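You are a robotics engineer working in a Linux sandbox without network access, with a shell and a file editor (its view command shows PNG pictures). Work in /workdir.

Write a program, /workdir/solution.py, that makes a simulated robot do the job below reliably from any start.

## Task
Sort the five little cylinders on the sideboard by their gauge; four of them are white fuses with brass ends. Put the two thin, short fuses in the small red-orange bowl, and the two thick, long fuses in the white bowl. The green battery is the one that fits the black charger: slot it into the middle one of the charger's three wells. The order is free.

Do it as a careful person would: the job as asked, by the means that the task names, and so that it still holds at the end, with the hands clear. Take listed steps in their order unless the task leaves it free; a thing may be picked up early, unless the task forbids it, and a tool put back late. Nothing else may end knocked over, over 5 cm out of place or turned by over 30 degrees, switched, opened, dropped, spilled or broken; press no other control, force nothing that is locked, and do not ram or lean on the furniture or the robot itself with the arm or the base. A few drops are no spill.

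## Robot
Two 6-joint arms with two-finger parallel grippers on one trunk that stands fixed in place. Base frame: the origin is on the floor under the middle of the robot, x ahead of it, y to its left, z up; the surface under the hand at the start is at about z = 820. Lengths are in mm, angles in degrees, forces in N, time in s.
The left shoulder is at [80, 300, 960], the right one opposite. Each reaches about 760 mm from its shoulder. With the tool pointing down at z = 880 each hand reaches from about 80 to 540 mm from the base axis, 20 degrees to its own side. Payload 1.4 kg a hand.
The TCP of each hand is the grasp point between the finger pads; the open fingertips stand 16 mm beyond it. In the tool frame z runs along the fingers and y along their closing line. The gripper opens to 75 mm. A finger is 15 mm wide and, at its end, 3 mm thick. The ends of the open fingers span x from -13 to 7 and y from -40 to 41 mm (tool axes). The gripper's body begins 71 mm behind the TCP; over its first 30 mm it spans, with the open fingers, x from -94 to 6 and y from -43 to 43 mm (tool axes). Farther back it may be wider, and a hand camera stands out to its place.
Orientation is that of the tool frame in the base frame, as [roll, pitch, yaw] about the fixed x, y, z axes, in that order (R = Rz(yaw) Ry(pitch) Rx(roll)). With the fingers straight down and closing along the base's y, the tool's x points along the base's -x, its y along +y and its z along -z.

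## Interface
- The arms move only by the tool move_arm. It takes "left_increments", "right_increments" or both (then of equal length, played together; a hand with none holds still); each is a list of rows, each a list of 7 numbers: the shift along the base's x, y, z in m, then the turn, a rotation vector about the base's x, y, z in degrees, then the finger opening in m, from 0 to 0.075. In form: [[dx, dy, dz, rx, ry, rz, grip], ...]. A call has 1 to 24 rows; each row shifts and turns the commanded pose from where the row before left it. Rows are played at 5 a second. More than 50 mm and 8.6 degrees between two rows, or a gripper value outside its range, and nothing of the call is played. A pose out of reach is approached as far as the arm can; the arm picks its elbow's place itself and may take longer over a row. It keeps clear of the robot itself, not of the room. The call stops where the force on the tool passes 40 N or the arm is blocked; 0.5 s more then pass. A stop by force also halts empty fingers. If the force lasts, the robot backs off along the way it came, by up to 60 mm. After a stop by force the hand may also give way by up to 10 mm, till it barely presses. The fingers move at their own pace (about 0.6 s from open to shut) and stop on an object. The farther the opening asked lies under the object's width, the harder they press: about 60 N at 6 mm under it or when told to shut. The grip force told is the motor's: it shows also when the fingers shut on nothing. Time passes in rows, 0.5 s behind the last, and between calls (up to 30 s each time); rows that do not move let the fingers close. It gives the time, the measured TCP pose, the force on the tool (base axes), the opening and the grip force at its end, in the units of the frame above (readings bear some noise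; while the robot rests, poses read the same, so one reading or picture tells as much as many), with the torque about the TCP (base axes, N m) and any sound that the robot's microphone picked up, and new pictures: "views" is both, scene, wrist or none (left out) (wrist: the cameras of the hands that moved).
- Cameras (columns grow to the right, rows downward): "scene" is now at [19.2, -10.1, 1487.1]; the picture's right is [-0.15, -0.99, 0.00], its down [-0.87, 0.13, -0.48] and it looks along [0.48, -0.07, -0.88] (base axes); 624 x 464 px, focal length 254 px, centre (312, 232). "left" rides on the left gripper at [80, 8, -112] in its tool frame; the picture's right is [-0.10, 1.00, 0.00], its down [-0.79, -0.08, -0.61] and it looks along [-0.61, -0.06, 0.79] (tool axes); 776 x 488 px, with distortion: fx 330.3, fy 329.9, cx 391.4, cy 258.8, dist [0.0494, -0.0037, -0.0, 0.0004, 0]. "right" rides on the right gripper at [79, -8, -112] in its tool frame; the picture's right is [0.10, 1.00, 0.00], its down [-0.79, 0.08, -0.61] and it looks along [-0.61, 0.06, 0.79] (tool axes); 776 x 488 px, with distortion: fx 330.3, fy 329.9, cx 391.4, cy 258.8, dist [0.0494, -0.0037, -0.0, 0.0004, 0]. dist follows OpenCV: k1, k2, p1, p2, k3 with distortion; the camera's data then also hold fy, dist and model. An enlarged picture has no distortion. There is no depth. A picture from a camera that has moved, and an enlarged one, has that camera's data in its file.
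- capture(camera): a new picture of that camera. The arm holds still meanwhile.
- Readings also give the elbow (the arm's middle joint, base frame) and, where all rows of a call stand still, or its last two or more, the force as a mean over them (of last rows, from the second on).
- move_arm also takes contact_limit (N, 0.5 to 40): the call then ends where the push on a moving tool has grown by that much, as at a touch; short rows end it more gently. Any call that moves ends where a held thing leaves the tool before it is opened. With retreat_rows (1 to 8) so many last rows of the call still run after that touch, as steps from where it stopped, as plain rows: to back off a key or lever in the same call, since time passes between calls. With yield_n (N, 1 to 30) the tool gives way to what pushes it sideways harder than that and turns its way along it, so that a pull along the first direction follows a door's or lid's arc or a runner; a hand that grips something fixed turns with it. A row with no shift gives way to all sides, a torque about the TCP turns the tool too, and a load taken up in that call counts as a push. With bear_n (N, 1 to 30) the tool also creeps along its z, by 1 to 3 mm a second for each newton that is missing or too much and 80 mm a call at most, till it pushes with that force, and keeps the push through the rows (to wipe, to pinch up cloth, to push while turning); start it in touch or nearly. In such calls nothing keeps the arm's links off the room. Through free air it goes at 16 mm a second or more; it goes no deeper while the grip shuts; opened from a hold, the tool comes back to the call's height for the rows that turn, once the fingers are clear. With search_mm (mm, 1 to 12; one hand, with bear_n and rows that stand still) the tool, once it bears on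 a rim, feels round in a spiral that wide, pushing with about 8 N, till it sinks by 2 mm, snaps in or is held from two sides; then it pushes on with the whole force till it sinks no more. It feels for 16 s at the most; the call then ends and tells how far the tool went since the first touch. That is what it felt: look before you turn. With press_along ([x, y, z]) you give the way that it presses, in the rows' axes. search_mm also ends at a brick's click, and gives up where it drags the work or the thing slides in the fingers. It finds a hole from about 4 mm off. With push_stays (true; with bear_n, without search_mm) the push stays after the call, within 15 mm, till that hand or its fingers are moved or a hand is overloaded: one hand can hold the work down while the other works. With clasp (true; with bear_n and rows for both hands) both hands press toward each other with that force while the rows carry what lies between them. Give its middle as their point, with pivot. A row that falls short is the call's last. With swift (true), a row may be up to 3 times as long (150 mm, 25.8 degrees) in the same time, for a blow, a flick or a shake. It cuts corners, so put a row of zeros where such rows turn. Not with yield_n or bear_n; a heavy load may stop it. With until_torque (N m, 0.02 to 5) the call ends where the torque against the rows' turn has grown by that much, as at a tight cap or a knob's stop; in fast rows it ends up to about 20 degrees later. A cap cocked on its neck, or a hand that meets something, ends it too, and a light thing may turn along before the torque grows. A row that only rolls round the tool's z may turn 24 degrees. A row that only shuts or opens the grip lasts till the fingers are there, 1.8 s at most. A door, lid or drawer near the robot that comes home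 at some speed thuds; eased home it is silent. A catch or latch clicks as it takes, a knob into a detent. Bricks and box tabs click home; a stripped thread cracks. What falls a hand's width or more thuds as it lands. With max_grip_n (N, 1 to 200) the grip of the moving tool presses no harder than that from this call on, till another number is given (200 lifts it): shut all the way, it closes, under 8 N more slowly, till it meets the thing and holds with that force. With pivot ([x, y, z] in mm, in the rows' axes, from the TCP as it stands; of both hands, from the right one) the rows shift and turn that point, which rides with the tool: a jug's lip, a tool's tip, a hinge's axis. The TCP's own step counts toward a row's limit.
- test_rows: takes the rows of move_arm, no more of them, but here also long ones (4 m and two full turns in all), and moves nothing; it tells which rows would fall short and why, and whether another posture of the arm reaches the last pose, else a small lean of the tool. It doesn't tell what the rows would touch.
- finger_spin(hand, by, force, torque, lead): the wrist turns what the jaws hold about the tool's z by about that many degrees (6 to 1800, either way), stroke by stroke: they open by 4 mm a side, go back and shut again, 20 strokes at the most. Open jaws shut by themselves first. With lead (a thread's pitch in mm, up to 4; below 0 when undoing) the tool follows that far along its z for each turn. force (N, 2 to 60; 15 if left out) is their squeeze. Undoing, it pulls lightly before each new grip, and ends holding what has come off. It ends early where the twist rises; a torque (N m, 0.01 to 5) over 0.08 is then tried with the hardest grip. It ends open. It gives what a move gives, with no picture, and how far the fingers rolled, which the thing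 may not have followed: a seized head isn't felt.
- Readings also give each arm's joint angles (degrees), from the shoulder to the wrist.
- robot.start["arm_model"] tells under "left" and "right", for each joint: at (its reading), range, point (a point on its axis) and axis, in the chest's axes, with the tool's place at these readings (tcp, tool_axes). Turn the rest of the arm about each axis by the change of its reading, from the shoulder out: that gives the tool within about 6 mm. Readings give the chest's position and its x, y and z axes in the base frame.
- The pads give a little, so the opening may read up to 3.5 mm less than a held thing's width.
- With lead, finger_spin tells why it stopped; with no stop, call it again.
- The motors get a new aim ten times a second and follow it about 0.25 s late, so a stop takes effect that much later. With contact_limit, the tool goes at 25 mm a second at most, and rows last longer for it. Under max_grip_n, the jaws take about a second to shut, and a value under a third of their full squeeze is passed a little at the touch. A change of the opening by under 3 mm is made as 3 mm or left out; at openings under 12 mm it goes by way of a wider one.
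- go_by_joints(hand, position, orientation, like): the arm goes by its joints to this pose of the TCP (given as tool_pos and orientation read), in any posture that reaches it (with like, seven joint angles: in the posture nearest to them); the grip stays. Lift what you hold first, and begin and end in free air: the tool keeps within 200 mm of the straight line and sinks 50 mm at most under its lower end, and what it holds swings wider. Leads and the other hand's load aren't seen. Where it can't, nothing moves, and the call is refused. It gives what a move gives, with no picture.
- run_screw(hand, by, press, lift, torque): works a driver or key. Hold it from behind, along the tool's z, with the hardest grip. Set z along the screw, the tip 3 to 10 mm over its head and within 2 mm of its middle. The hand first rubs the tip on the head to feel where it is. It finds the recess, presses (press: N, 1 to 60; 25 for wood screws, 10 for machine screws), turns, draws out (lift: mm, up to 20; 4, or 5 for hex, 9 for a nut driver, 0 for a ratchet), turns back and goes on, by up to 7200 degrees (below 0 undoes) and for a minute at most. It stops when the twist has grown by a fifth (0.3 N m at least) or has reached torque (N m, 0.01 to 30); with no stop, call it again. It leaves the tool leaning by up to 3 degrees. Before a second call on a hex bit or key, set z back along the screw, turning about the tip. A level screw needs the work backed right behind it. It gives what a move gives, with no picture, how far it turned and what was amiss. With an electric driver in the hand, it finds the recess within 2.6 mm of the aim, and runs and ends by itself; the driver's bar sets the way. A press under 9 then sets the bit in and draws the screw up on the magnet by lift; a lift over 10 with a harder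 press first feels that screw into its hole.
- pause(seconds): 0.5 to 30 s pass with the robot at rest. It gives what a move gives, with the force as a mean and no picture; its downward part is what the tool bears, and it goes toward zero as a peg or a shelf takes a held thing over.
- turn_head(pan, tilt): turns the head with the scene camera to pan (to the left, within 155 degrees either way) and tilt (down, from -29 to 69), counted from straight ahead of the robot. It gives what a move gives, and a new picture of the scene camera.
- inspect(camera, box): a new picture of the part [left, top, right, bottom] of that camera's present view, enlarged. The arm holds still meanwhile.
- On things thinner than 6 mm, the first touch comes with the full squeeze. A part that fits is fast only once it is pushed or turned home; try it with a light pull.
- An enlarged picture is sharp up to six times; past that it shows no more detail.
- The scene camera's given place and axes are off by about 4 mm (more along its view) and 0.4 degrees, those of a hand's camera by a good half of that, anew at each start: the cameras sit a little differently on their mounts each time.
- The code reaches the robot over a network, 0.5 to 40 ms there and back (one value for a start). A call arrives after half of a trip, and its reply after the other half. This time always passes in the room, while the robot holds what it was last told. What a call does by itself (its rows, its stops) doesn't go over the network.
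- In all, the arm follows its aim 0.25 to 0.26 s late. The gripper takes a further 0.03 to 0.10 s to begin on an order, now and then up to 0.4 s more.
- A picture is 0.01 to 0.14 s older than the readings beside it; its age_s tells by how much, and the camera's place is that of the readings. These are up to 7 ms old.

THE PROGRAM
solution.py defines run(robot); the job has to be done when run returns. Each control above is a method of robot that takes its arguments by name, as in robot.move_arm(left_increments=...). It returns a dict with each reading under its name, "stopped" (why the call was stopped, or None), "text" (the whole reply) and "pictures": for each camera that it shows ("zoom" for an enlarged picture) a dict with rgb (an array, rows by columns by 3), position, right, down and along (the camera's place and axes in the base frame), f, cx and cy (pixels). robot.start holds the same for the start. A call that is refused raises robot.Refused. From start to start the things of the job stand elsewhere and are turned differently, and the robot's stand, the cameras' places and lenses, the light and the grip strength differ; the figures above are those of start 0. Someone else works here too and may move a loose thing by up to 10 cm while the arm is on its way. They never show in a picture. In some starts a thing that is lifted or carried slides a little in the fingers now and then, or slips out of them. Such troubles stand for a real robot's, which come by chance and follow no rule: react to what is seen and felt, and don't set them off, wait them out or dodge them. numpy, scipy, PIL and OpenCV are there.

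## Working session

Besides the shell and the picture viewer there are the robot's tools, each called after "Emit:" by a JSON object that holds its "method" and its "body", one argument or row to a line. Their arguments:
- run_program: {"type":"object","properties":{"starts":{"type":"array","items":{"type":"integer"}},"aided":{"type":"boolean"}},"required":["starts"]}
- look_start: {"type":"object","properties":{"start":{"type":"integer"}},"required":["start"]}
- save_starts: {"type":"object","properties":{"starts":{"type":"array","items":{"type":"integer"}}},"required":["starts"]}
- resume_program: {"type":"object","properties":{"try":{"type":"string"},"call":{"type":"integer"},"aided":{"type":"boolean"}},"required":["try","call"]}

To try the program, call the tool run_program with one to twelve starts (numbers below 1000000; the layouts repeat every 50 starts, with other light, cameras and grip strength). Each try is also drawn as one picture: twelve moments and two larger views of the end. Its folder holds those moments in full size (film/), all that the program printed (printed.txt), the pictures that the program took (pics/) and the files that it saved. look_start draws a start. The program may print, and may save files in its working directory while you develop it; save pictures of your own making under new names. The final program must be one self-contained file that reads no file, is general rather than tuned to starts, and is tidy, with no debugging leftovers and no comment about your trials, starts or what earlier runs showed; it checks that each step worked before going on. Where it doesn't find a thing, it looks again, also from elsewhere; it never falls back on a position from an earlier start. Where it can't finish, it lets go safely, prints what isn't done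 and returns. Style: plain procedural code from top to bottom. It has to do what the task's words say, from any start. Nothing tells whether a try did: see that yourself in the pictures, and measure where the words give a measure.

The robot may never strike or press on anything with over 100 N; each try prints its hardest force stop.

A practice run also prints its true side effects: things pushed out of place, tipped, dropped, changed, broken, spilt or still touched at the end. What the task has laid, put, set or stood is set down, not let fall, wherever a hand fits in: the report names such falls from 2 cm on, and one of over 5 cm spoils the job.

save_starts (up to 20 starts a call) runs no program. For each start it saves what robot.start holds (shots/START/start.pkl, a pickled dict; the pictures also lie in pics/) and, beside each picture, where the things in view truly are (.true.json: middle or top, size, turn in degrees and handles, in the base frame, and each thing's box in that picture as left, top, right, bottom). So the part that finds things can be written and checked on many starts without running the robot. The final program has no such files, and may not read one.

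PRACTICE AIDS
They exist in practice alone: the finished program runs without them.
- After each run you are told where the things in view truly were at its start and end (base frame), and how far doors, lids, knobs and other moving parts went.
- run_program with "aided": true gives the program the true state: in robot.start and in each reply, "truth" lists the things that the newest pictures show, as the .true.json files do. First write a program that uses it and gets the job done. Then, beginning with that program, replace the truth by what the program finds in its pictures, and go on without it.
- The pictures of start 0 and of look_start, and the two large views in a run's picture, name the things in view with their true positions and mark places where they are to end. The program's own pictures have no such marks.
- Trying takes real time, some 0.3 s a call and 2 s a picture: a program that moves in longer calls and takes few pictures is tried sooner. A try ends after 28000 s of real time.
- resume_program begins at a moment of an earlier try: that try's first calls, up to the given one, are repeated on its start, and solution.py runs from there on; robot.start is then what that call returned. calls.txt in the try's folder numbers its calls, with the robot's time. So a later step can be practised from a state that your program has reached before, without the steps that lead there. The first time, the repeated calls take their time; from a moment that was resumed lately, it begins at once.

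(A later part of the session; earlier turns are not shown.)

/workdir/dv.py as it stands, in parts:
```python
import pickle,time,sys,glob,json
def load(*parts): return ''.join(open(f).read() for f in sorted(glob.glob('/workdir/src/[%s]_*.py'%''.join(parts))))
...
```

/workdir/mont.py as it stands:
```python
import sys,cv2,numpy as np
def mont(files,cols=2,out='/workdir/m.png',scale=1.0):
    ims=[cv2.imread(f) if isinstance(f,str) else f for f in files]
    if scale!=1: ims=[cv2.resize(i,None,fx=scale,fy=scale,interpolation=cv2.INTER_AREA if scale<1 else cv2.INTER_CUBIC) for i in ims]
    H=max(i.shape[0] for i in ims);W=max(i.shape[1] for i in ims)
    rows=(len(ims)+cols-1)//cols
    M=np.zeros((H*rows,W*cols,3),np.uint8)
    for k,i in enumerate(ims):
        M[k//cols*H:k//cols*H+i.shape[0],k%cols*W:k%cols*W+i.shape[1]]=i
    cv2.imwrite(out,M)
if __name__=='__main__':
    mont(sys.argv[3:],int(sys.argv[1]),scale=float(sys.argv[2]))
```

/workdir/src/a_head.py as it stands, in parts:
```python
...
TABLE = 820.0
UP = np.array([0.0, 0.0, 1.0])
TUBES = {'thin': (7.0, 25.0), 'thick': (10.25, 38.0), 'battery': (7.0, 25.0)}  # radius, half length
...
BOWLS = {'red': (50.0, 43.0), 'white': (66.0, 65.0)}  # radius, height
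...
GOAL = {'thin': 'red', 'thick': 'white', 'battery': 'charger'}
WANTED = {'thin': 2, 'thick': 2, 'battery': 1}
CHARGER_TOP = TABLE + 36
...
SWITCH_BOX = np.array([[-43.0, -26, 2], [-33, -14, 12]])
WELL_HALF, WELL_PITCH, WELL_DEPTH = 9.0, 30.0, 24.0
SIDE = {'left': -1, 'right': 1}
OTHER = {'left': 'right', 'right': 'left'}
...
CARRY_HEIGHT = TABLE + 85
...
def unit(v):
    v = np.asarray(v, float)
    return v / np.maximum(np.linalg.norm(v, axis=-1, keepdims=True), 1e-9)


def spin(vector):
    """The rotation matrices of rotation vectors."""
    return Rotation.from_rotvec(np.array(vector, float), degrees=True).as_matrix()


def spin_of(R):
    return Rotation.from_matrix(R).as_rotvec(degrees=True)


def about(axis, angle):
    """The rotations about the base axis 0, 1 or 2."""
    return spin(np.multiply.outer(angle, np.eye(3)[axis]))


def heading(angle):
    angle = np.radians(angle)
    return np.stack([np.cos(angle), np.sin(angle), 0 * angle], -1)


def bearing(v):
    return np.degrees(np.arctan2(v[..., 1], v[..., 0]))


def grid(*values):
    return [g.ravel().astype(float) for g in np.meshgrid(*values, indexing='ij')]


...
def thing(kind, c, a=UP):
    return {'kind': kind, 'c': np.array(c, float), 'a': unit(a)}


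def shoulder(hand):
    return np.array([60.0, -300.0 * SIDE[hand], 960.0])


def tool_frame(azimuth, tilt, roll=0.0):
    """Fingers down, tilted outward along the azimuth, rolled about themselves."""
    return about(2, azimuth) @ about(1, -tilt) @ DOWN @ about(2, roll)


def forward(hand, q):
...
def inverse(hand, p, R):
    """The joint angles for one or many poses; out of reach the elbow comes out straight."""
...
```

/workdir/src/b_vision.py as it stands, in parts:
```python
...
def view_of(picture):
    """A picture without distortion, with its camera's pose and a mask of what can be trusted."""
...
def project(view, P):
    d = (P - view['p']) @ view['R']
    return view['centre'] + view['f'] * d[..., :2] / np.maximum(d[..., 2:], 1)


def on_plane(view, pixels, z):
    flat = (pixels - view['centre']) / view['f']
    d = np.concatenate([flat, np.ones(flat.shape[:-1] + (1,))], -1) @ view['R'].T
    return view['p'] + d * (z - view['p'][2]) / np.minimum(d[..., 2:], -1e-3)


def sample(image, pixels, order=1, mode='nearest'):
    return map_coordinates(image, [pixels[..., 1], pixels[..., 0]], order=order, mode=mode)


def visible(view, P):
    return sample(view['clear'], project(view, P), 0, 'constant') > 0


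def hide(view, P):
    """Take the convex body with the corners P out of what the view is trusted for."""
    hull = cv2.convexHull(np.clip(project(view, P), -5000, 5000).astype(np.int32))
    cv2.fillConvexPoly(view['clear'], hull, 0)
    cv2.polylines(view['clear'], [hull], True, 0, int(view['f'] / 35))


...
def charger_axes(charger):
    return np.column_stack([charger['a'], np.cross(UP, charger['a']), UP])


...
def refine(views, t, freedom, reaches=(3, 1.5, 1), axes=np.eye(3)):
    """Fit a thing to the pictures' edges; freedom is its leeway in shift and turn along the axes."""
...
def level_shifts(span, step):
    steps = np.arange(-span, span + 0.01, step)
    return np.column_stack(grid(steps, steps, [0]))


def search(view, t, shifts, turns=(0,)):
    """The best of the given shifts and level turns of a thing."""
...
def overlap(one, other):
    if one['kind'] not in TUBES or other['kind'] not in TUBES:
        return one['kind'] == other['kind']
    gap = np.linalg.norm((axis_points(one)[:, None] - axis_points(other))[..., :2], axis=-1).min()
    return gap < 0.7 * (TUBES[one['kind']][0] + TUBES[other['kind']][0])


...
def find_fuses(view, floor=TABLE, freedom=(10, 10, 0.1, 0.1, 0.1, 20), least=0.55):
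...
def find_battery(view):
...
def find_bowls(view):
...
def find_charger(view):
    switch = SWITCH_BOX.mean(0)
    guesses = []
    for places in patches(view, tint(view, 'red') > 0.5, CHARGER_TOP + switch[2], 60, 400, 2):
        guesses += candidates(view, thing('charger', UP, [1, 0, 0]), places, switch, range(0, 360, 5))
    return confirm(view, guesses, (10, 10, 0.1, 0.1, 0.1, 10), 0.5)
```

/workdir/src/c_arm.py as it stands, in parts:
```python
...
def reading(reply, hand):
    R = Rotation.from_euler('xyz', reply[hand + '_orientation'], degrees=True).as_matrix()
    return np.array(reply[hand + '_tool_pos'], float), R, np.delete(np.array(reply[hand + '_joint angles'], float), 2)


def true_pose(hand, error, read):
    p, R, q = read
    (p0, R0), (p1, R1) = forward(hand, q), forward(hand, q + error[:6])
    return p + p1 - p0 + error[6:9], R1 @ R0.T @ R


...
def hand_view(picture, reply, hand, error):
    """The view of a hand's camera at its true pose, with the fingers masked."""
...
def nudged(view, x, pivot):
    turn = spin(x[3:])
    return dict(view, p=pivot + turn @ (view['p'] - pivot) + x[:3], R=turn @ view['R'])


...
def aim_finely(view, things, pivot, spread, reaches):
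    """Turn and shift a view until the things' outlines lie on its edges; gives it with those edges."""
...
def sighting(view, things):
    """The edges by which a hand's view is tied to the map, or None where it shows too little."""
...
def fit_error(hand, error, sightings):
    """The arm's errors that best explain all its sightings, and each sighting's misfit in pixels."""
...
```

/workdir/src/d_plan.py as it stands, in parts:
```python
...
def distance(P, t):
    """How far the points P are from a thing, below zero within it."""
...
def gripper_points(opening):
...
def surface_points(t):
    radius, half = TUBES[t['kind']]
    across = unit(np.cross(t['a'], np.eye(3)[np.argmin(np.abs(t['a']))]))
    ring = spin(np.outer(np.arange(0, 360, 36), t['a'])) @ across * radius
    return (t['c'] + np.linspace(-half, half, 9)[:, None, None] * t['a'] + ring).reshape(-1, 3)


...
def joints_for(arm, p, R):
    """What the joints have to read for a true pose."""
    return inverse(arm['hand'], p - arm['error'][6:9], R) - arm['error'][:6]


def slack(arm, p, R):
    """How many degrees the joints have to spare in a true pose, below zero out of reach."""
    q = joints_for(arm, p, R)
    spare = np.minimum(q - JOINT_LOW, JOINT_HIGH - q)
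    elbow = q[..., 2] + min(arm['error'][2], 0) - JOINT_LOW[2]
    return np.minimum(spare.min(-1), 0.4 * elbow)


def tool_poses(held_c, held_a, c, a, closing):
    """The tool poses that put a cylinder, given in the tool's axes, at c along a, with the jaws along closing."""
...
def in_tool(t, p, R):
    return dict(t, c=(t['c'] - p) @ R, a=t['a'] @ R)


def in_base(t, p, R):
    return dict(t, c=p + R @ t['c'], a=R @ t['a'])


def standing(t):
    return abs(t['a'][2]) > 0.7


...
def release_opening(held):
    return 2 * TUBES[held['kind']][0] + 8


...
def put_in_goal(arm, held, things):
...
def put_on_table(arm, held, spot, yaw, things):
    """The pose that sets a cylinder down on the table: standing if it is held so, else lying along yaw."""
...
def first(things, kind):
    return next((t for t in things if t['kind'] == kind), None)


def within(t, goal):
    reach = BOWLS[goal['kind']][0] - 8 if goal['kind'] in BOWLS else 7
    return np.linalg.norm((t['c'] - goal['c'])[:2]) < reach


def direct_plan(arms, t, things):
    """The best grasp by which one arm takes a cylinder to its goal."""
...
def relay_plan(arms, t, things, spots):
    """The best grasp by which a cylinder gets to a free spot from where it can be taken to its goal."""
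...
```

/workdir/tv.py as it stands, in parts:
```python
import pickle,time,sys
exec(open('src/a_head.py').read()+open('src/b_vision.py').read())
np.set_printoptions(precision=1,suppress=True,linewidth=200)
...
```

```bash
cd /workdir/src && cat > e_move.py <<'E'

# ---------------------------------------------------------------- moving

class Trouble(Exception):
    """A step cannot go on as planned."""


def order(arm, rows, **options):
    reply = arm['robot'].move_arm(**{arm['hand'] + '_increments': rows}, **options)
    arm['reply'] = reply
    return reply


def pose_of(arm):
    return true_pose(arm['hand'], arm['error'], reading(arm['reply'], arm['hand']))


def width_of(arm):
    return arm['reply'][arm['hand'] + '_gripper_width']


def check_hold(arm):
    if arm['held'] and width_of(arm) < 2 * TUBES[arm['held']['kind']][0] - 5.5:
        name, arm['held'] = NAMES[arm['held']['kind']], None
        raise Trouble(f'the {name} is not in the fingers')


def play(arm, poses, pace=22.0, **options):
    """Lead the commanded pose through poses; tells whether it got to their end."""
    rows = []
    p0, R0 = arm['command']
    for p, R in poses:
        turn = spin_of(R @ R0.T)
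        count = int(max(np.linalg.norm(p - p0) / pace, np.linalg.norm(turn) / 6)) + 1
        rows += [[*((p - p0) / count / 1000).tolist(), *(turn / count).tolist(), arm['opening'] / 1000]] * count
        p0, R0 = p, R
    arm['command'] = p0, R0
    for start in range(0, len(rows), 24):
        reply = order(arm, rows[start:start + 24], **options)
        if reply['stopped'] or 'out of reach' in reply['text']:
            arm['command'] = reading(reply, arm['hand'])[:2]
            check_hold(arm)
            return False
    check_hold(arm)
    return True


def set_jaws(arm, opening):
    arm['opening'] = float(opening)
    order(arm, [[0.0] * 6 + [opening / 1000]] * 3)


def as_read(arm, p, R):
    return forward(arm['hand'], joints_for(arm, p, R))


def step_to(arm, p, R, via=(), **options):
    """Move to a true pose, making up for how far the soft joints now trail their command."""
    (p0, R0), (p1, R1, _) = arm['command'], reading(arm['reply'], arm['hand'])
    lead, twist = p0 - p1, spin_of(R0 @ R1.T)
    lead *= min(1, 18 / (np.linalg.norm(lead) + 1e-6))
    twist *= min(1, 4 / (np.linalg.norm(twist) + 1e-6))
    poses = [as_read(arm, point, R) for point in (*via, p)]
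    return play(arm, [(point + lead, spin(twist) @ axes) for point, axes in poses], **options)


def lowest(arm, R):
    """How far the gripper and what it holds reach under the TCP."""
    points = gripper_points(75)
    if arm['held']:
        points = np.vstack([points, surface_points(arm['held'])])
    return -(points @ R[2]).min()


def lifted(arm, p, R, rise):
    """The point so much higher, drawn toward the shoulder as far as the arm's reach asks."""
    options = p + rise * UP + np.outer(np.arange(0, 150, 3), unit((shoulder(arm['hand']) - p) * [1, 1, 0]))
    return options[np.argmax(slack(arm, options, R) > 2)]


def aloft(arm, p, R):
    return lifted(arm, p, R, max(CARRY_HEIGHT + lowest(arm, R) - p[2], 0))


def rise(arm):
    """Go straight up until the hand is above everything on the table."""
    p, R = pose_of(arm)
    height = CARRY_HEIGHT + lowest(arm, R) - p[2]
    if height > 8:
        way = [lifted(arm, p, R, h) for h in np.linspace(0, height + 6, int(height / 12) + 2)[1:]]
        step_to(arm, way[-1], R, way[:-1], pace=14.0)


def travel(arm, p, R):
    """Go to a true pose above the things, joint by joint, without dipping on the way."""
    hand = arm['hand']
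    for _ in range(3):
        rise(arm)
        start, end = inverse(hand, *arm['command']), joints_for(arm, p, R)
        count = int(max(np.linalg.norm(p - pose_of(arm)[0]) / 17, np.abs(end - start).max() / 4.5)) + 1
        poses = []
        for q in np.linspace(start, end, count + 1)[1:]:
            point, axes = forward(hand, q + arm['error'][:6])
            poses.append(as_read(arm, aloft(arm, point + arm['error'][6:9], axes), axes))
        if play(arm, poses):
            return
    raise Trouble(f'the {hand} arm does not get to its place')


def park(arm):
    """Take an empty hand out of the head camera's view."""
    p, R = np.array([230.0, -400.0 * SIDE[arm['hand']], 1000.0]), tool_frame(-20.0 * SIDE[arm['hand']], 10.0)
    if np.linalg.norm(pose_of(arm)[0] - p) > 40:
        rise(arm)
        arm['opening'] = 75.0
        travel(arm, p, R)
        arm['command'] = reading(arm['reply'], arm['hand'])[:2]


def sink(arm, p, R, heights, guard):
    """Come down toward a pose in stages; tells how far above it the hand has come to rest."""
    for height in heights:
        above = pose_of(arm)[0][2] - p[2]
        via = [lifted(arm, p, R, h) for h in np.arange(above - 15, height + 5, -15)]
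        if not step_to(arm, lifted(arm, p, R, height), R, via, contact_limit=guard):
            break
    return pose_of(arm)[0][2] - p[2]


def centre_over(arm, p, R, tolerance):
    """Correct the hand sideways, at its present height, until it stands over p."""
    for _ in range(5):
        now = pose_of(arm)[0]
        target = lifted(arm, p, R, now[2] - p[2])
        if np.linalg.norm(target - now) < tolerance:
            break
        step_to(arm, target, R)


# ---------------------------------------------------------------- looking

def look(arm):
    reply = order(arm, [[0.0] * 6 + [arm['opening'] / 1000]] * 2, views='wrist')
    check_hold(arm)
    return hand_view(reply['pictures'][arm['hand']], reply, arm['hand'], arm['error'])


def box_around(view, point, half_width):
    height, width = view['rgb'].shape[:2]
    half = max(half_width * view['f'] / ((point - view['p']) @ view['R'][:, 2]), width / 12)
    half = np.minimum([half, half * height / width], [width / 2, height / 2])
    middle = np.clip(project(view, point), half, [width, height] - half)
    return [int(x) for x in (*(middle - half), *(middle + half))]


def look_closely(arm, view, point, half_width):
    """An enlarged part of a hand's view."""
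    reply = arm['robot'].inspect(camera=arm['hand'], box=box_around(view, point, half_width))
    return hand_view(reply['pictures']['zoom'], arm['reply'], arm['hand'], arm['error'])


def find_all(view):
    return find_fuses(view) + find_battery(view) + find_bowls(view) + find_charger(view)


def merge(found):
    things = []
    for t in sorted(found, key=lambda t: -t['score']):
        twin = any(overlap(t, u) or t['kind'] == u['kind'] == 'battery' for u in things)
        if not twin:
            things.append(t)
    return things


def through_rim(view, t, bowl):
    """Whether a thing is seen through the mouth of a bowl."""
    radius, height = BOWLS[bowl['kind']]
    crossing = on_plane(view, project(view, t['c']), TABLE + height)
    return np.linalg.norm((crossing - bowl['c'])[:2]) < radius


def survey(robot, head, wide):
    """Map the table from enlarged parts of the head camera's view; gives the things and the views."""
    places = [(530, 290), (530, -15), (530, -320)]
    if wide:
        places += [(x, y) for x in (400, 720) for y in (450, 150, -150, -450)]
    views = [view_of(robot.inspect(camera='scene', box=box_around(head, np.array([x, y, TABLE]), 255))
                     ['pictures']['zoom']) for x, y in places]
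    found = [t for view in views for t in find_all(view)]
    bowls = merge([t for t in found if t['kind'] in BOWLS])
    found = [t for t in found if t['kind'] not in TUBES or not any(through_rim(head, t, bowl) for bowl in bowls)]
    charger = first(merge(found), 'charger')
    if charger:
        wells = [dict(thing('battery', charger['c'] + UP + y * np.cross(UP, charger['a'])), in_well=True)
                 for y in (0, -WELL_PITCH, WELL_PITCH)]
        wells = [search(view, t, level_shifts(3, 1)) for t in wells for view in views]
        found += [dict(t, score=t['score'] + 1) for t in wells if t['score'] > 0.6]
    return merge(found), views


def free_spots(views, things, leaving):
    """Bare places on the table between the arms, the handiest first."""
    x, y = np.meshgrid(np.arange(280.0, 720, 2), np.arange(-260.0, 260, 2), indexing='ij')
    P = np.stack([x, y, 0 * x + TABLE], -1)
    view = views[1]
    shade = np.log(cv2.GaussianBlur(view['rgb'].astype(np.float32), (0, 0), 1.2) + 20)
    shade = np.stack([sample(shade[..., k], project(view, P)) for k in range(3)], -1)
    busy = (np.hypot(*np.gradient(shade, axis=(0, 1))).max(-1) > 0.06) | ~visible(view, P)
    busy &= distance(P + 7 * UP, leaving) > (28 if standing(leaving) else 14)
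    _, labels = cv2.connectedComponents(1 - cv2.dilate(busy.astype(np.uint8), np.ones((3, 3), np.uint8)))
    charger = first(things, 'charger')
    around = labels[(np.abs(distance(P, charger) - 25) < 10) & (labels > 0)]
    bare = np.pad(labels == np.argmax(np.bincount(around, minlength=2)), 1)
    room = 2 * cv2.distanceTransform(bare.astype(np.uint8), cv2.DIST_L2, 5)[1:-1, 1:-1]
    for t in things:
        if t is not leaving:
            room = np.minimum(room, distance(P + 7 * UP, t) - 5)
    reach = np.maximum(*(np.linalg.norm((P - shoulder(hand))[..., :2], axis=-1) for hand in SIDE))
    merit = np.where(room > 30, np.minimum(room, 58) - 0.2 * np.maximum(reach, 460), -np.inf)
    spots = []
    while np.isfinite(merit.max()) and len(spots) < 6:
        spots.append(P.reshape(-1, 3)[np.argmax(merit)])
        merit[np.linalg.norm(P - spots[-1], axis=-1) < 35] = -np.inf
    return spots


def calibrate(arm, things):
    """Learn the arm's errors from views of the mapped things in varied postures."""
    hand = arm['hand']
    middle = np.mean([t['c'] for t in things if t['kind'] not in BOWLS], 0)
    outward = bearing(middle - shoulder(hand))
    span = np.linalg.norm((middle - shoulder(hand))[:2])
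    sightings = []
    for short, swing, tilt, roll in ((70, 0, 12, 0), (40, 0, 12, 75), (80, 30, 25, 0), (110, 0, 45, 0),
                                     (80, -30, 25, 0), (40, 0, 12, -75), (-10, 0, 32, 0),
                                     (120, 0, 10, 40), (120, 0, 10, -40), (160, 0, 25, 0)):
        if len(sightings) < 7:
            p = shoulder(hand) + max(span - short, 340) * heading(outward)
            R = tool_frame(outward + swing, tilt, roll)
            travel(arm, lifted(arm, p, R, 0), R)
            seen = sighting(look(arm), things)
            if seen:
                sightings.append(seen)
                arm['error'], _ = fit_error(hand, arm['error'], sightings)
    if len(sightings) < 4:
        raise Trouble(f'the {hand} camera does not see the mapped things')
    misfits = fit_error(hand, arm['error'], sightings)[1]
    sightings = [seen for seen, m in zip(sightings, misfits) if m < max(1.3, np.median(misfits) * 1.5)]
    arm['error'], _ = fit_error(hand, arm['error'], sightings)
    arm['calibrated'] = True


def find_again(view, t, span):
    """A mapped thing as a hand's camera sees it close by."""
    turns = (0,) if t['kind'] in BOWLS or standing(t) else range(-12, 13, 4)
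    guess = search(view, t, level_shifts(span, span / 8), turns)
    guess = refine([view], guess, (5, 5, 1.0, 0.1, 0.1, 5))
    if guess['score'] < 0.45:
        raise Trouble(f"the {NAMES[t['kind']]} is not where it was")
    return guess


def find_in_hand(arm, view):
    """Update where the cylinder sits in the fingers, as it may have slid."""
    p, R = pose_of(arm)
    view = dict(view, clear=view['whole'])
    held = in_base(arm['held'], p, R)
    shifts = np.outer(np.arange(-16, 16.1, 1), held['a'])
    guesses = [search(view, dict(held, a=spin(angle * R[:, 1]) @ held['a']), shifts + rise * np.cross(held['a'], R[:, 1]))
               for angle in (0, -8, 8, -16, 16) for rise in (0, -3, 3)]
    guess = max(guesses, key=lambda t: t['score'] - 0.2 * np.linalg.norm(t['a'] - held['a']))
    guess = refine([view], guess, (2, 1, 2, 1, 3, 1), axes=R)
    if guess['score'] > 0.45:
        arm['held'] = in_tool(guess, p, R)
    return in_base(arm['held'], p, R)


def fuses_in(view, bowl):
    """The fuses that a hand's view shows in a bowl."""
    radius, height = BOWLS[bowl['kind']]
    mouth = np.zeros_like(view['clear'])
    rim = project(view, bowl['c'] + height * UP + radius * heading(np.arange(0.0, 360, 10)))
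    cv2.fillConvexPoly(mouth, cv2.convexHull(np.clip(rim, -5000, 5000).astype(np.int32)), 1)
    found = find_fuses(dict(view, clear=view['clear'] & mouth), TABLE + 8, (10, 10, 3, 3, 3, 20), 0.35)
    return [t for t in found if within(t, bowl)]


def look_into(arm, bowl):
    """Look into a bowl from above; gives its fuses, measured from the bowl."""
    outward = bearing(bowl['c'] - shoulder(arm['hand']))
    R = tool_frame(outward, 10.0)
    arm['opening'] = 75.0
    travel(arm, lifted(arm, bowl['c'] + 45 * heading(outward), R, 125), R)
    view = look(arm)
    bowl = find_again(view, bowl, 12)
    return [dict(t, c=t['c'] - bowl['c']) for t in fuses_in(view, bowl)]

E
cat > f_job.py <<'E'

# ---------------------------------------------------------------- the job

def viewpoint(arm, point, p, R):
    """A place above the things, at or behind p, from where the hand's camera has the point well in view."""
    p = aloft(arm, p, R)
    while (point - p) @ R[:, 0] > 80 - 0.22 * ((point - p) @ R[:, 2] + 112):
        back = p - 10 * unit(R[:, 2] * [1, 1, 0])
        if slack(arm, back, R) < 3 or np.linalg.norm(back - point) > 230:
            break
        p = back
    return p


def pick(arm, plan, things):
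    t, R = plan['thing'], plan['R']
    others = [u for u in things if u is not t]
    arm['opening'] = plan['opening']
    travel(arm, viewpoint(arm, t['c'], plan['p'], R), R)
    p = plan['p']
    for stage in range(2):
        view = look(arm)
        seen = find_again(view, t, 12)
        turn = about(2, 0.0 if standing(t) else bearing(seen['a']) - bearing(t['a']))
        p, R, t = seen['c'] + turn @ (p - t['c']), turn @ R, seen
        if stage == 0:
            travel(arm, aloft(arm, p, R), R)
            if sink(arm, p, R, [38], 14) > 50:
                raise Trouble(f"something is in the way above the {NAMES[t['kind']]}")
    centre_over(arm, p, R, 1.5)
    sink(arm, p, R, [22], 12)
    centre_over(arm, p, R, 1.5)
    for _ in range(3):
        left = sink(arm, p, R, [7, 0] if pose_of(arm)[0][2] - p[2] > 12 else [0], 9)
        if left < 1.2:
            break
    if left > 4:
        raise Trouble(f"the fingers do not get down to the {NAMES[t['kind']]}")
    set_jaws(arm, 0)
    held = in_tool(dict(t, a=t['a'] * np.sign(plan['held']['a'] @ (t['a'] @ R))), *pose_of(arm))
    arm['held'] = dict(held, c=held['c'] * [1, 0, 1], a=unit(held['a'] * [1, 0, 1]))
    check_hold(arm)
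    rise(arm)


def let_go(arm):
    held, arm['held'] = arm['held'], None
    set_jaws(arm, max(release_opening(held), width_of(arm) + 9))
    rise(arm)


def set_down(arm, put, leeway):
    """Lower what is held to its place and let go, provided it got that low."""
    p, R = put['p'], put['R']
    travel(arm, aloft(arm, p, R), R)
    centre_over(arm, p, R, 2.5)
    left = sink(arm, p, R, [30, 10, 0], 8)
    for _ in range(2):
        if left > 2:
            left = sink(arm, p, R, [0], 6)
    if left > leeway:
        raise Trouble(f"the {NAMES[arm['held']['kind']]} meets something on its way down")
    let_go(arm)


def bring_to_bowl(arm, things):
    """Lay the held fuse into its bowl; gives the bowl as last seen."""
    bowl = first(things, GOAL[arm['held']['kind']])
    put = put_in_goal(arm, arm['held'], things)
    if put is None:
        raise Trouble(f"the {NAMES[bowl['kind']]} is out of reach")
    travel(arm, aloft(arm, put['p'], put['R']), put['R'])
    view = look(arm)
    find_in_hand(arm, view)
    hide(view, surface_points(in_base(arm['held'], *pose_of(arm))))
    seen = find_again(view, bowl, 12)
    inside = [dict(t, c=t['c'] + seen['c'] - bowl['c']) for t in things if t['kind'] in TUBES and within(t, bowl)]
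    inside = max(fuses_in(view, seen), inside, key=len)
    put = put_in_goal(arm, arm['held'], [seen] + inside + [t for t in things if not within(t, bowl)])
    if put is None:
        raise Trouble(f"there is no room in the {NAMES[bowl['kind']]}")
    set_down(arm, put, 15)
    return seen


def bring_to_table(arm, spot, yaw, things):
    put = put_on_table(arm, arm['held'], spot, yaw, things)
    if put:
        travel(arm, aloft(arm, put['p'], put['R']), put['R'])
        find_in_hand(arm, look(arm))
        put = put_on_table(arm, arm['held'], spot, yaw, things)
    if put is None:
        raise Trouble('the free place on the table is out of reach')
    set_down(arm, put, 8)


def sight_battery(arm, helper, charger):
    """Measure the held battery against the wells, from the holding hand and from the other one."""
    p, R = pose_of(arm)
    battery = in_base(arm['held'], p, R)
    views = []
    for one in (arm, helper):
        view = look_closely(one, look(one), charger['c'] + 18 * UP, 62)
        unmasked = view['whole'] if one is arm else view['clear'].copy()
        hide(view, surface_points(battery))
        hide(view, charger['c'] + np.column_stack(grid(*SWITCH_BOX.T)) @ charger_axes(charger).T)
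        view = nudged(view, np.r_[charger['c'] - search(view, charger, level_shifts(6, 1))['c'], 0, 0, 0], p)
        view, _ = aim_finely(view, [charger], charger['c'], np.repeat([2.0, 0.25], 3), (2.5, 1.5, 0.8))
        views.append(dict(view, clear=unmasked))
    battery = refine(views, battery, (4, 4, 4, 2, 6, 2), (4, 2, 1, 0.7), R)
    arm['held'] = in_tool(battery, p, R)
    return battery


def bring_to_charger(arm, helper, things):
    charger = first(things, 'charger')
    put = put_in_goal(arm, arm['held'], things)
    if put is None:
        raise Trouble('the charger is out of reach')
    travel(arm, aloft(arm, put['p'], put['R']), put['R'])
    outward = bearing(charger['c'] - shoulder(helper['hand']))
    R = tool_frame(outward, 30.0)
    helper['opening'] = 75.0
    travel(helper, lifted(helper, charger['c'] - 190 * heading(outward), R, 105), R)
    find_in_hand(arm, look(arm))
    for height in (20, 7):
        p, R = tool_poses(arm['held']['c'], arm['held']['a'], charger['c'] + 25 * UP, UP, put['R'][:, 1])
        sink(arm, p, R, [height + 10, height], 10)
        centre_over(arm, p, R, 1.0)
        sight_battery(arm, helper, charger)
    p, R = tool_poses(arm['held']['c'], arm['held']['a'], charger['c'] + 25 * UP, UP, put['R'][:, 1])
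    centre_over(arm, p, R, 0.7)
    left = sink(arm, p, R, [3, 0, -3, -8, -15, -21], 8)
    if left > -12:
        raise Trouble('the battery does not go into the well')
    let_go(arm)


def choose(arms, loose, things, views):
    """The handiest next step."""
    plans = []
    for t in loose:
        plan = direct_plan(arms, t, things)
        if plan is None or plan['cost'] > 9:
            plans.append(relay_plan(arms, t, things, free_spots(views, things, t)))
        plans.append(plan)
    return min(filter(None, plans), key=lambda plan: plan['cost'] - 4 * (plan['thing']['kind'] == 'battery'), default=None)


def run(robot):
    arms = {hand: {'robot': robot, 'hand': hand, 'reply': robot.start, 'command': reading(robot.start, hand)[:2],
                   'error': np.zeros(15), 'calibrated': False, 'opening': 75.0, 'held': None} for hand in SIDE}
    for arm in arms.values():
        park(arm)
    head = view_of(robot.turn_head(pan=0, tilt=52)['pictures']['scene'])
    contents = {kind: [] for kind in BOWLS}
    for _ in range(14):
        try:
            for arm in arms.values():
                if arm['held']:
                    return
                park(arm)
            things, views = survey(robot, head, False)
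            fresh = [arm for arm in arms.values() if not arm['calibrated']]
            for arm in fresh:
                calibrate(arm, things)
                park(arm)
            loose = [t for t in things if t['kind'] in TUBES and not t.get('in_well')]
            things += [dict(t, c=t['c'] + bowl['c']) for bowl in things if bowl['kind'] in BOWLS
                       for t in contents[bowl['kind']]]
            plan = choose(list(arms.values()), loose, things, views)
            if plan is None:
                break
            arm, t = arms[plan['hand']], plan['thing']
            pick(arm, plan, things)
            things = [u for u in things if u is not t]
            if plan['relay']:
                bring_to_table(arm, *plan['relay'], things)
            elif t['kind'] == 'battery':
                bring_to_charger(arm, arms[OTHER[arm['hand']]], things)
            else:
                bowl = bring_to_bowl(arm, things)
                nearer = min(arms.values(), key=lambda one: np.linalg.norm(bowl['c'] - shoulder(one['hand'])))
                if nearer is not arm:
                    park(arm)
                contents[bowl['kind']] = look_into(nearer, bowl)
        except Trouble as trouble:
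            print('Trouble:', trouble)
E
python3 - <<'E'
s=open('a_head.py').read()
s=s.replace("WANTED =","NAMES = {'thin': 'thin fuse', 'thick': 'thick fuse', 'battery': 'battery',\n         'red': 'red bowl', 'white': 'white bowl', 'charger': 'charger'}\nWANTED =")
open('a_head.py','w').write(s)
E
cd /workdir && cat > devtail.py <<'E'


# ==== development wrapper ====
import pickle as _pickle, traceback as _tb, time as _time
_run=run;_L={'calls':[],'notes':[],'out':None}
def _f(x,d=0):
    if isinstance(x,np.ndarray): return '['+' '.join('%.1f'%v if abs(v)>1 or x.size>3 else '%.2f'%v for v in x.ravel())+']' if x.size<=15 and x.shape!=(3,3) else '~'
    if isinstance(x,(float,np.floating)): return '%.2f'%x
    if isinstance(x,dict):
        if 'kind' in x: return '<%s %s %s %s>'%(x['kind'],_f(x['c']),_f(x['a']),'%.2f'%x['score'] if 'score' in x else '')
        if 'error' in x: return x['hand']
        if 'rgb' in x: return 'view'
        return '{'+' '.join('%s=%s'%(k,_f(v)) for k,v in x.items() if k not in ('R',))+'}'
    if isinstance(x,(list,tuple)): return '('+' '.join(_f(v) for v in x)+')'
    return str(x)
def _say(*a):
    print('%3d'%len(_L['calls']),*[_f(x) for x in a],file=_L['out'],flush=True)
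def _wrap(name,before=None,after=None):
    fn=globals().get(name)
    if fn is None: return
    def w(*a,**k):
        if before: _say('>'+name,*before(*a,**k))
        try: r=fn(*a,**k)
        except Trouble as e:
            if not hasattr(e,'said'): e.said=1;_say('!! TROUBLE in',name,str(e))
            raise
        if after: _say(' '+name,*after(r,*a,**k))
        return r
    globals()[name]=w
def _err(arm,p,R):
    P,Q=pose_of(arm);return P-p,spin_of(Q@R.T)
def _keep(tag,*x): _L['notes'].append((len(_L['calls']),tag,x))
def _lite(v): return {k:(None if k in('rgb',) else {} if k=='tints' else cv2.imencode('.png',x)[1] if k in ('clear','whole') else x) for k,x in v.items()}
def _arm(a): return {k:v for k,v in a.items() if k not in('robot','reply')}
_wrap('survey',None,lambda r,*a,**k:(_keep('survey',r[0]),r[0])[1:])
_wrap('calibrate',None,lambda r,arm,*a:(_keep('arm',_arm(arm)),arm['hand'],arm['error'])[1:])
_wrap('choose',None,lambda r,*a:(r,))
_wrap('pick',None,lambda r,arm,*a:(arm['held'],width_of(arm)))
_wrap('find_again',None,lambda r,v,t,*a,**k:(_keep('again',t,r,v['p'],v['R']),r,'d',r['c']-t['c'])[1:])
_wrap('find_in_hand',lambda arm,*a:(arm['held'],),lambda r,arm,*a:(_keep('inhand',r),arm['held'])[1:])
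_wrap('fuses_in',None,lambda r,v,b:(_keep('fuses_in',b,r),[dict(t,c=t['c']-b['c']) for t in r])[1:])
_wrap('sink',None,lambda r,arm,p,R,h,*a,**k:(h,*_err(arm,p,R),arm['reply']['stopped'],np.array(arm['reply'][arm['hand']+'_force'])))
_wrap('centre_over',None,lambda r,arm,p,R,*a:_err(arm,p,R))
_wrap('set_down',lambda arm,put,*a:(put,))
_wrap('sight_battery',None,lambda r,arm,h,ch,*a,**k:(_keep('battery',r,ch),r,'foot',r['c']-25*r['a']-ch['c'],arm['held'])[1:])
for _n in ('bring_to_bowl','bring_to_table','bring_to_charger','look_into','travel','play','look'): _wrap(_n)
class _Spy:
    def __init__(s,robot): s.r=robot;s.start=robot.start;s.Refused=robot.Refused
    def __getattr__(s,name):
        def call(**k):
            r=getattr(s.r,name)(**k)
            e={kk:v for kk,v in r.items() if kk!='pictures'}
            e['pictures']={c:{kk:v for kk,v in p.items() if kk!='rgb'} for c,p in r.get('pictures',{}).items()}
            _L['calls'].append((name,k,e))
            if r.get('stopped') or 'out of reach' in r.get('text',''):
                _say('  STOP',r.get('stopped'),[l[:200] for l in r['text'].split('\n') if 'out of reach' in l])
            snd=[l for l in r.get('text','').split('\n') if 'sound' in l or 'heard' in l]
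            if snd: _say('  SOUND',snd)
            return r
        return call
def run(robot):
    _L['out']=open('out.txt','w');_L['calls'].clear();_L['notes'].clear();t0=_time.process_time()
    try: (globals().get('experiment') or _run)(_Spy(robot))
    except Exception: _say(_tb.format_exc());print('CRASH',_tb.format_exc()[-600:])
    _say('cpu',_time.process_time()-t0)
    _pickle.dump({'calls':_L['calls'],'notes':_L['notes']},open('log.pkl','wb'))
E
cat > mk.sh <<'E'
#!/bin/bash
cd /workdir
if [ "$1" = final ]; then cat src/[a-f]_*.py > solution.py; else cat src/[a-f]_*.py devtail.py $1 > solution.py; fi
python3 -c "import ast;ast.parse(open('solution.py').read())" && wc -l solution.py
E
chmod +x mk.sh; ./mk.sh
```

```text
1361 solution.py
```

Emit:
{"method": "run_program", "body": {
  "starts": [0],
  "aided": true
}}

```text
start 0: the program ran to its end; ended at 158 s after 75 calls; force stops 0; side effects: cell is still touched; picture: runs/008_start0/film.png
truly, at the start (base frame, mm): 30 A cartridge fuse middle [430.0, -138.0, 827.0], turned 7.0 degrees; salsa bowl middle [451.0, -296.0, 842.0], turned -140.0 degrees; 30 A cartridge fuse middle [478.0, -65.0, 827.0], turned -3.0 degrees; 60 A cartridge fuse middle [515.0, -171.0, 830.0], turned -75.0 degrees; soup bowl middle [473.0, 263.0, 852.0], turned 18.0 degrees; 60 A cartridge fuse middle [492.0, 106.0, 830.0], turned -92.0 degrees; rechargeable battery middle [535.0, -95.0, 845.0], turned -120.0 degrees; charger well 2 top [650.0, 20.0, 832.0], turned -90.0 degrees; key card middle [490.0, 530.0, 821.0], turned 102.0 degrees; games drawer middle [546.0, -90.0, 713.0], slid to 0.0 (shut 0.0, open 312.0); router middle [730.0, -280.0, 905.0], turned -90.0 degrees; sideboard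 top drawer middle [537.0, 417.0, 652.0], slid to 0.0 (shut 0.0, open 312.0); charger switch middle [612.0, 0.0, 863.0], slid to 0.0 (shut 0.0, open 14.0); safe door middle [520.0, -640.0, 942.0], turned to 0.0 degrees (shut 0.0, open 100.0); mosquito vaporiser middle [680.0, 240.0, 835.0], turned -90.0 degrees; bedding drawer middle [545.0, -607.0, 713.0], slid to 0.0 (shut 0.0, open 312.0)
truly, at the end (base frame, mm): 30 A cartridge fuse middle [430.0, -138.0, 827.0], turned 7.0 degrees; salsa bowl middle [451.0, -296.0, 842.0], turned -140.0 degrees; 30 A cartridge fuse middle [478.0, -65.0, 827.0], turned -3.0 degrees; 60 A cartridge fuse middle [515.0, -171.0, 830.0], turned -75.0 degrees; soup bowl middle [473.0, 263.0, 852.0], turned 18.0 degrees; 60 A cartridge fuse middle [492.0, 106.0, 830.0], turned -92.0 degrees; rechargeable battery middle [648.0, 19.0, 882.0], turned -115.0 degrees; charger well 2 top [650.0, 20.0, 832.0], turned -90.0 degrees; charger switch middle [612.0, 0.0, 863.0], slid to 0.0 (shut 0.0, open 14.0); battery charger middle [640.0, 20.0, 838.0], turned -90.0 degrees; battery charger cord middle [788.0, 42.0, 864.0]; battery charger plug middle [837.0, 50.0, 1000.0], turned -90.0 degrees; router cord middle [805.0, -131.0, 869.0]; mosquito vaporiser middle [680.0, 240.0, 835.0], turned -90.0 degrees; vaporiser switch middle [624.0, 240.0, 832.0], slid to -0.0 (shut 0.0, open 8.0); games drawer middle [546.0, -90.0, 713.0], slid to 0.0 (shut 0.0, open 312.0)
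truly, parts that move: games drawer slides from 0 (shut) to 312 (open) mm: 0 at the start, 0 to 0 on the way, 0 at the end; sideboard top drawer slides from 0 (shut) to 312 (open) mm: 0 at the start, 0 to 0 on the way, 0 at the end; charger switch slides from 0 (shut) to 14 (open) mm: 0 at the start, 0 to 0 on the way, 0 at the end; safe door turns from 0 (shut) to 100 (open) degrees: 0 at the start, 0 to 0 on the way, 0 at the end; bedding drawer slides from 0 (shut) to 312 (open) mm: 0 at the start, 0 to 0 on the way, 0 at the end; safe key 1 slides from 0 (shut) to 2 (open) mm: -0 at the start, -0 to -0 on the way, -0 at the end; safe key 4 slides from 0 (shut) to 2 (open) mm: -0 at the start, -0 to -0 on the way, -0 at the end; safe key 7 slides from 0 (shut) to 2 (open) mm: -0 at the start, -0 to -0 on the way, -0 at the end
Trouble: the battery does not go into the well
```

```bash
cd /workdir && cat runs/008_start0/out.txt; wc -l src/*
```

```text
  8  survey (<charger [648.8 15.3 856.0] [1.00 0.01 -0.00] 0.98> <thin [430.9 -142.8 827.0] [-0.13 0.99 0.00] 0.90> <battery [535.3 -99.7 845.0] [0.00 0.00 1.00] 0.90> <thin [478.9 -69.9 827.0] [0.04 1.00 -0.00] 0.86> <red [451.2 -301.2 820.0] [0.00 -0.00 1.00] 0.85> <thick [515.8 -176.0 830.2] [-0.97 -0.25 0.00] 0.82> <white [472.2 257.9 820.0] [0.00 0.00 1.00] 0.81> <thick [492.3 101.5 830.2] [1.00 -0.04 -0.00] 0.74>)
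 23  calibrate left [-0.2 0.3 1.2 -1.6 -0.3 -3.1 -2.9 -7.4 5.9 0.2 -0.7 -0.4 0.1 0.0 0.1]
 39  calibrate right [-0.3 -0.1 0.9 2.4 -1.6 2.4 14.4 -11.2 2.0 0.4 -0.6 -0.8 -0.0 -0.0 0.0]
 41  choose {hand=right thing=<battery [535.3 -99.7 845.0] [0.00 0.00 1.00] 0.90> p=[532.1 -101.0 863.0] opening=36.00 held=<battery [13.9 0.00 12.0] [-0.87 0.00 -0.50] 0.90> cost=2.54 key=60.00 put_cost=2.33 relay=None}
 43  find_again <battery [534.6 -99.2 845.0] [-0.00 0.00 1.00] 0.94> d [-0.71 0.43 -0.02]
 45  sink (38) [0.09 2.6 40.3] [-0.06 0.42 0.09] None [-3.2 -1.3 3.3]
 46  find_again <battery [538.6 -99.3 843.9] [-0.00 0.00 1.00] 0.99> d [4.0 -0.03 -1.1]
 47  centre_over [-0.45 -1.3 38.7] [0.10 0.27 -0.12]
 48  sink (22) [1.9 -0.29 25.0] [0.03 0.01 -0.17] None [-0.40 0.30 2.8]
 49  centre_over [0.00 -0.60 23.3] [-0.02 0.10 -0.17]
 51  sink (7 0) [0.08 -0.38 -0.36] [-0.05 -0.06 0.37] None [-2.1 -0.20 3.4]
 53  pick <battery [13.2 0.00 11.8] [-0.87 -0.00 -0.50] 0.99> 12.40
 57 >find_in_hand <battery [13.2 0.00 11.8] [-0.87 -0.00 -0.50] 0.99>
 57  find_in_hand <battery [12.1 1.4 8.6] [-0.86 0.00 -0.51] 0.71>
 59  sink (30 20) [-0.30 0.57 22.0] [-0.10 -0.16 0.00] None [2.0 0.40 2.6]
 59  centre_over [-0.30 0.57 22.0] [-0.10 -0.16 0.00]
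 63  sight_battery <battery [646.3 14.0 900.9] [0.02 0.01 1.00] 0.96> foot [-3.0 -1.5 19.9] <battery [15.3 0.91 7.2] [-0.87 0.00 -0.49] 0.96>
 65  sink (17 7) [-0.61 0.70 7.8] [0.11 0.31 0.13] None [-0.20 0.40 0.50]
 65  centre_over [-0.61 0.70 7.8] [0.11 0.31 0.13]
 69  sight_battery <battery [647.6 16.2 889.0] [0.01 -0.00 1.00] 0.82> foot [-1.6 0.97 8.0] <battery [15.4 1.3 6.8] [-0.88 -0.00 -0.48] 0.82>
 71  centre_over [-0.32 -0.38 2.0] [0.24 0.05 0.13]
 73   STOP stopped in row 1 (right hand): the force on the tool changed by as much as was asked; the commanded pose now lies on the row's line, as far along as the tool got ()
 73  sink (3 0 -3 -8 -15 -21) [-0.81 -0.19 1.9] [-0.01 0.01 0.09] stopped in row 1 (right hand): the force on the tool changed by as much as was asked; the commanded pose now lies on the row's line, as far along as the tool got [1.8 -0.40 0.00]
 73 !! TROUBLE in bring_to_charger the battery does not go into the well
 75 cpu 16.04
  129 src/a_head.py
  302 src/b_vision.py
  101 src/c_arm.py
  278 src/d_plan.py
  297 src/e_move.py
  188 src/f_job.py
 1295 total
```

```bash
cd /workdir && cat >> dv.py <<'E'
def runlog(d):
    d=glob.glob(f'/workdir/runs/{d}*')[0] if not d.startswith('/') else d
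    L=pickle.load(open(d+'/log.pkl','rb'));L['dir']=d;return L
def picture(L,n,cam=None):
    name,k,r=L['calls'][n-1]
    cam=cam or list(r['pictures'])[0]
    f=sorted(glob.glob(L['dir']+f'/pics/{n+L.get("off",0):03d}_{cam}.png'))[0]
    return dict(r['pictures'][cam],rgb=cv2.imread(f)[...,::-1].copy())
def errors(L): return {x[0]['hand']:x[0]['error'] for n,tag,x in L['notes'] if tag=='arm'}
def hview(L,n):
    name,k,r=L['calls'][n-1]
    if name=='inspect':
        h=k['camera']
        if h=='scene': return view_of(picture(L,n))
        r=next(c[2] for c in L['calls'][n-1::-1] if h+'_increments' in c[1])
    else: h=list(r['pictures'])[0]
    return hand_view(picture(L,n),r,h,errors(L).get(h,np.zeros(15)))
def note(L,tag,n): return [x for m,t,x in L['notes'] if t==tag and m<=n][-1]
E
ls runs/008_start0/pics | tail -22 | tr '\n' ' '; cat > q.py <<'E'
from dv import *
L=runlog('008')
ims=[]
for n in (61,63,67,69):
    v=hview(L,n);ims.append(v['rgb'][...,::-1])
mont(ims,2)
E
python3 q.py
```

```text
059_right.json 059_right.png 062_right.json 062_right.png 076_right.json 076_right.png 079_right.json 079_right.png 080_zoom.json 080_zoom.png 081_left.json 081_left.png 082_zoom.json 082_zoom.png 085_right.json 085_right.png 087_zoom.json 087_zoom.png 088_left.json 088_left.png 089_zoom.json 089_zoom.png Traceback (most recent call last):
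  File "/workdir/q.py", line 5, in <module>
    v=hview(L,n);ims.append(v['rgb'][...,::-1])
  File "/workdir/dv.py", line 39, in hview
    return hand_view(picture(L,n),r,h,errors(L).get(h,np.zeros(15)))
                     ~~~~~~~^^^^^
  File "/workdir/dv.py", line 29, in picture
    f=sorted(glob.glob(L['dir']+f'/pics/{n+L.get("off",0):03d}_{cam}.png'))[0]
      ~~~~~~~~~~~~~~~~~~~~~~~~~~~~~~~~~~~~~~~~~~~~~~~~~~~~~~~~~~~~~~~~~~~~~^^^
IndexError: list index out of range
```

View /workdir/m.png

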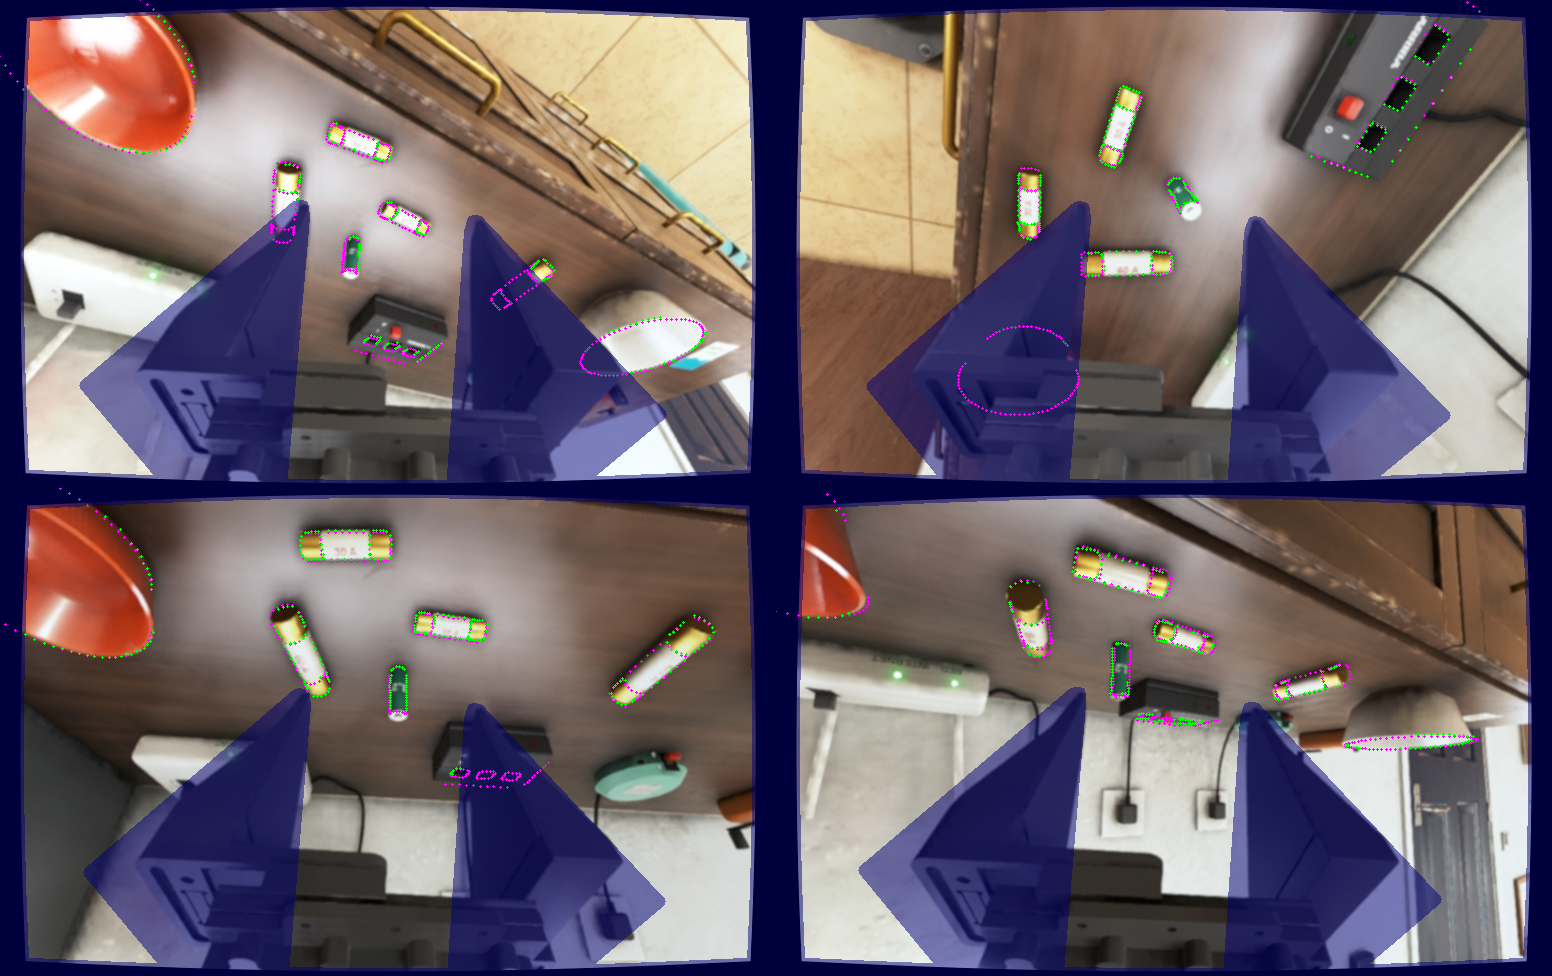

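```bash
cd /workdir && python3 - <<'E'
s=open('dv.py').read()
s=s.replace("""    f=sorted(glob.glob(L['dir']+f'/pics/{n+L.get("off",0):03d}_{cam}.png'))[0]""","""    nums=sorted({int(os.path.basename(f).split('_')[0]) for f in glob.glob(L['dir']+'/pics/*.png')})
    later=sum(1 for c in L['calls'][n-1:] if c[2]['pictures'])
    f=L['dir']+f'/pics/{nums[-later]:03d}_{cam}.png'""").replace("import pickle,","import os,pickle,")
open('dv.py','w').write(s)
E
cat > q.py <<'E'
from dv import *
L=runlog('008')
ims=[]
for n in (61,63,67,69):
    v=hview(L,n);ims.append(v['rgb'][...,::-1])
mont(ims,2)
E
python3 q.py; tail -5 runs/008_start0/calls.txt
```

```text
71 149.9 s move_arm
72 150.6 s move_arm
73 151.7 s move_arm
74 157.0 s move_arm
75 157.7 s move_arm
```

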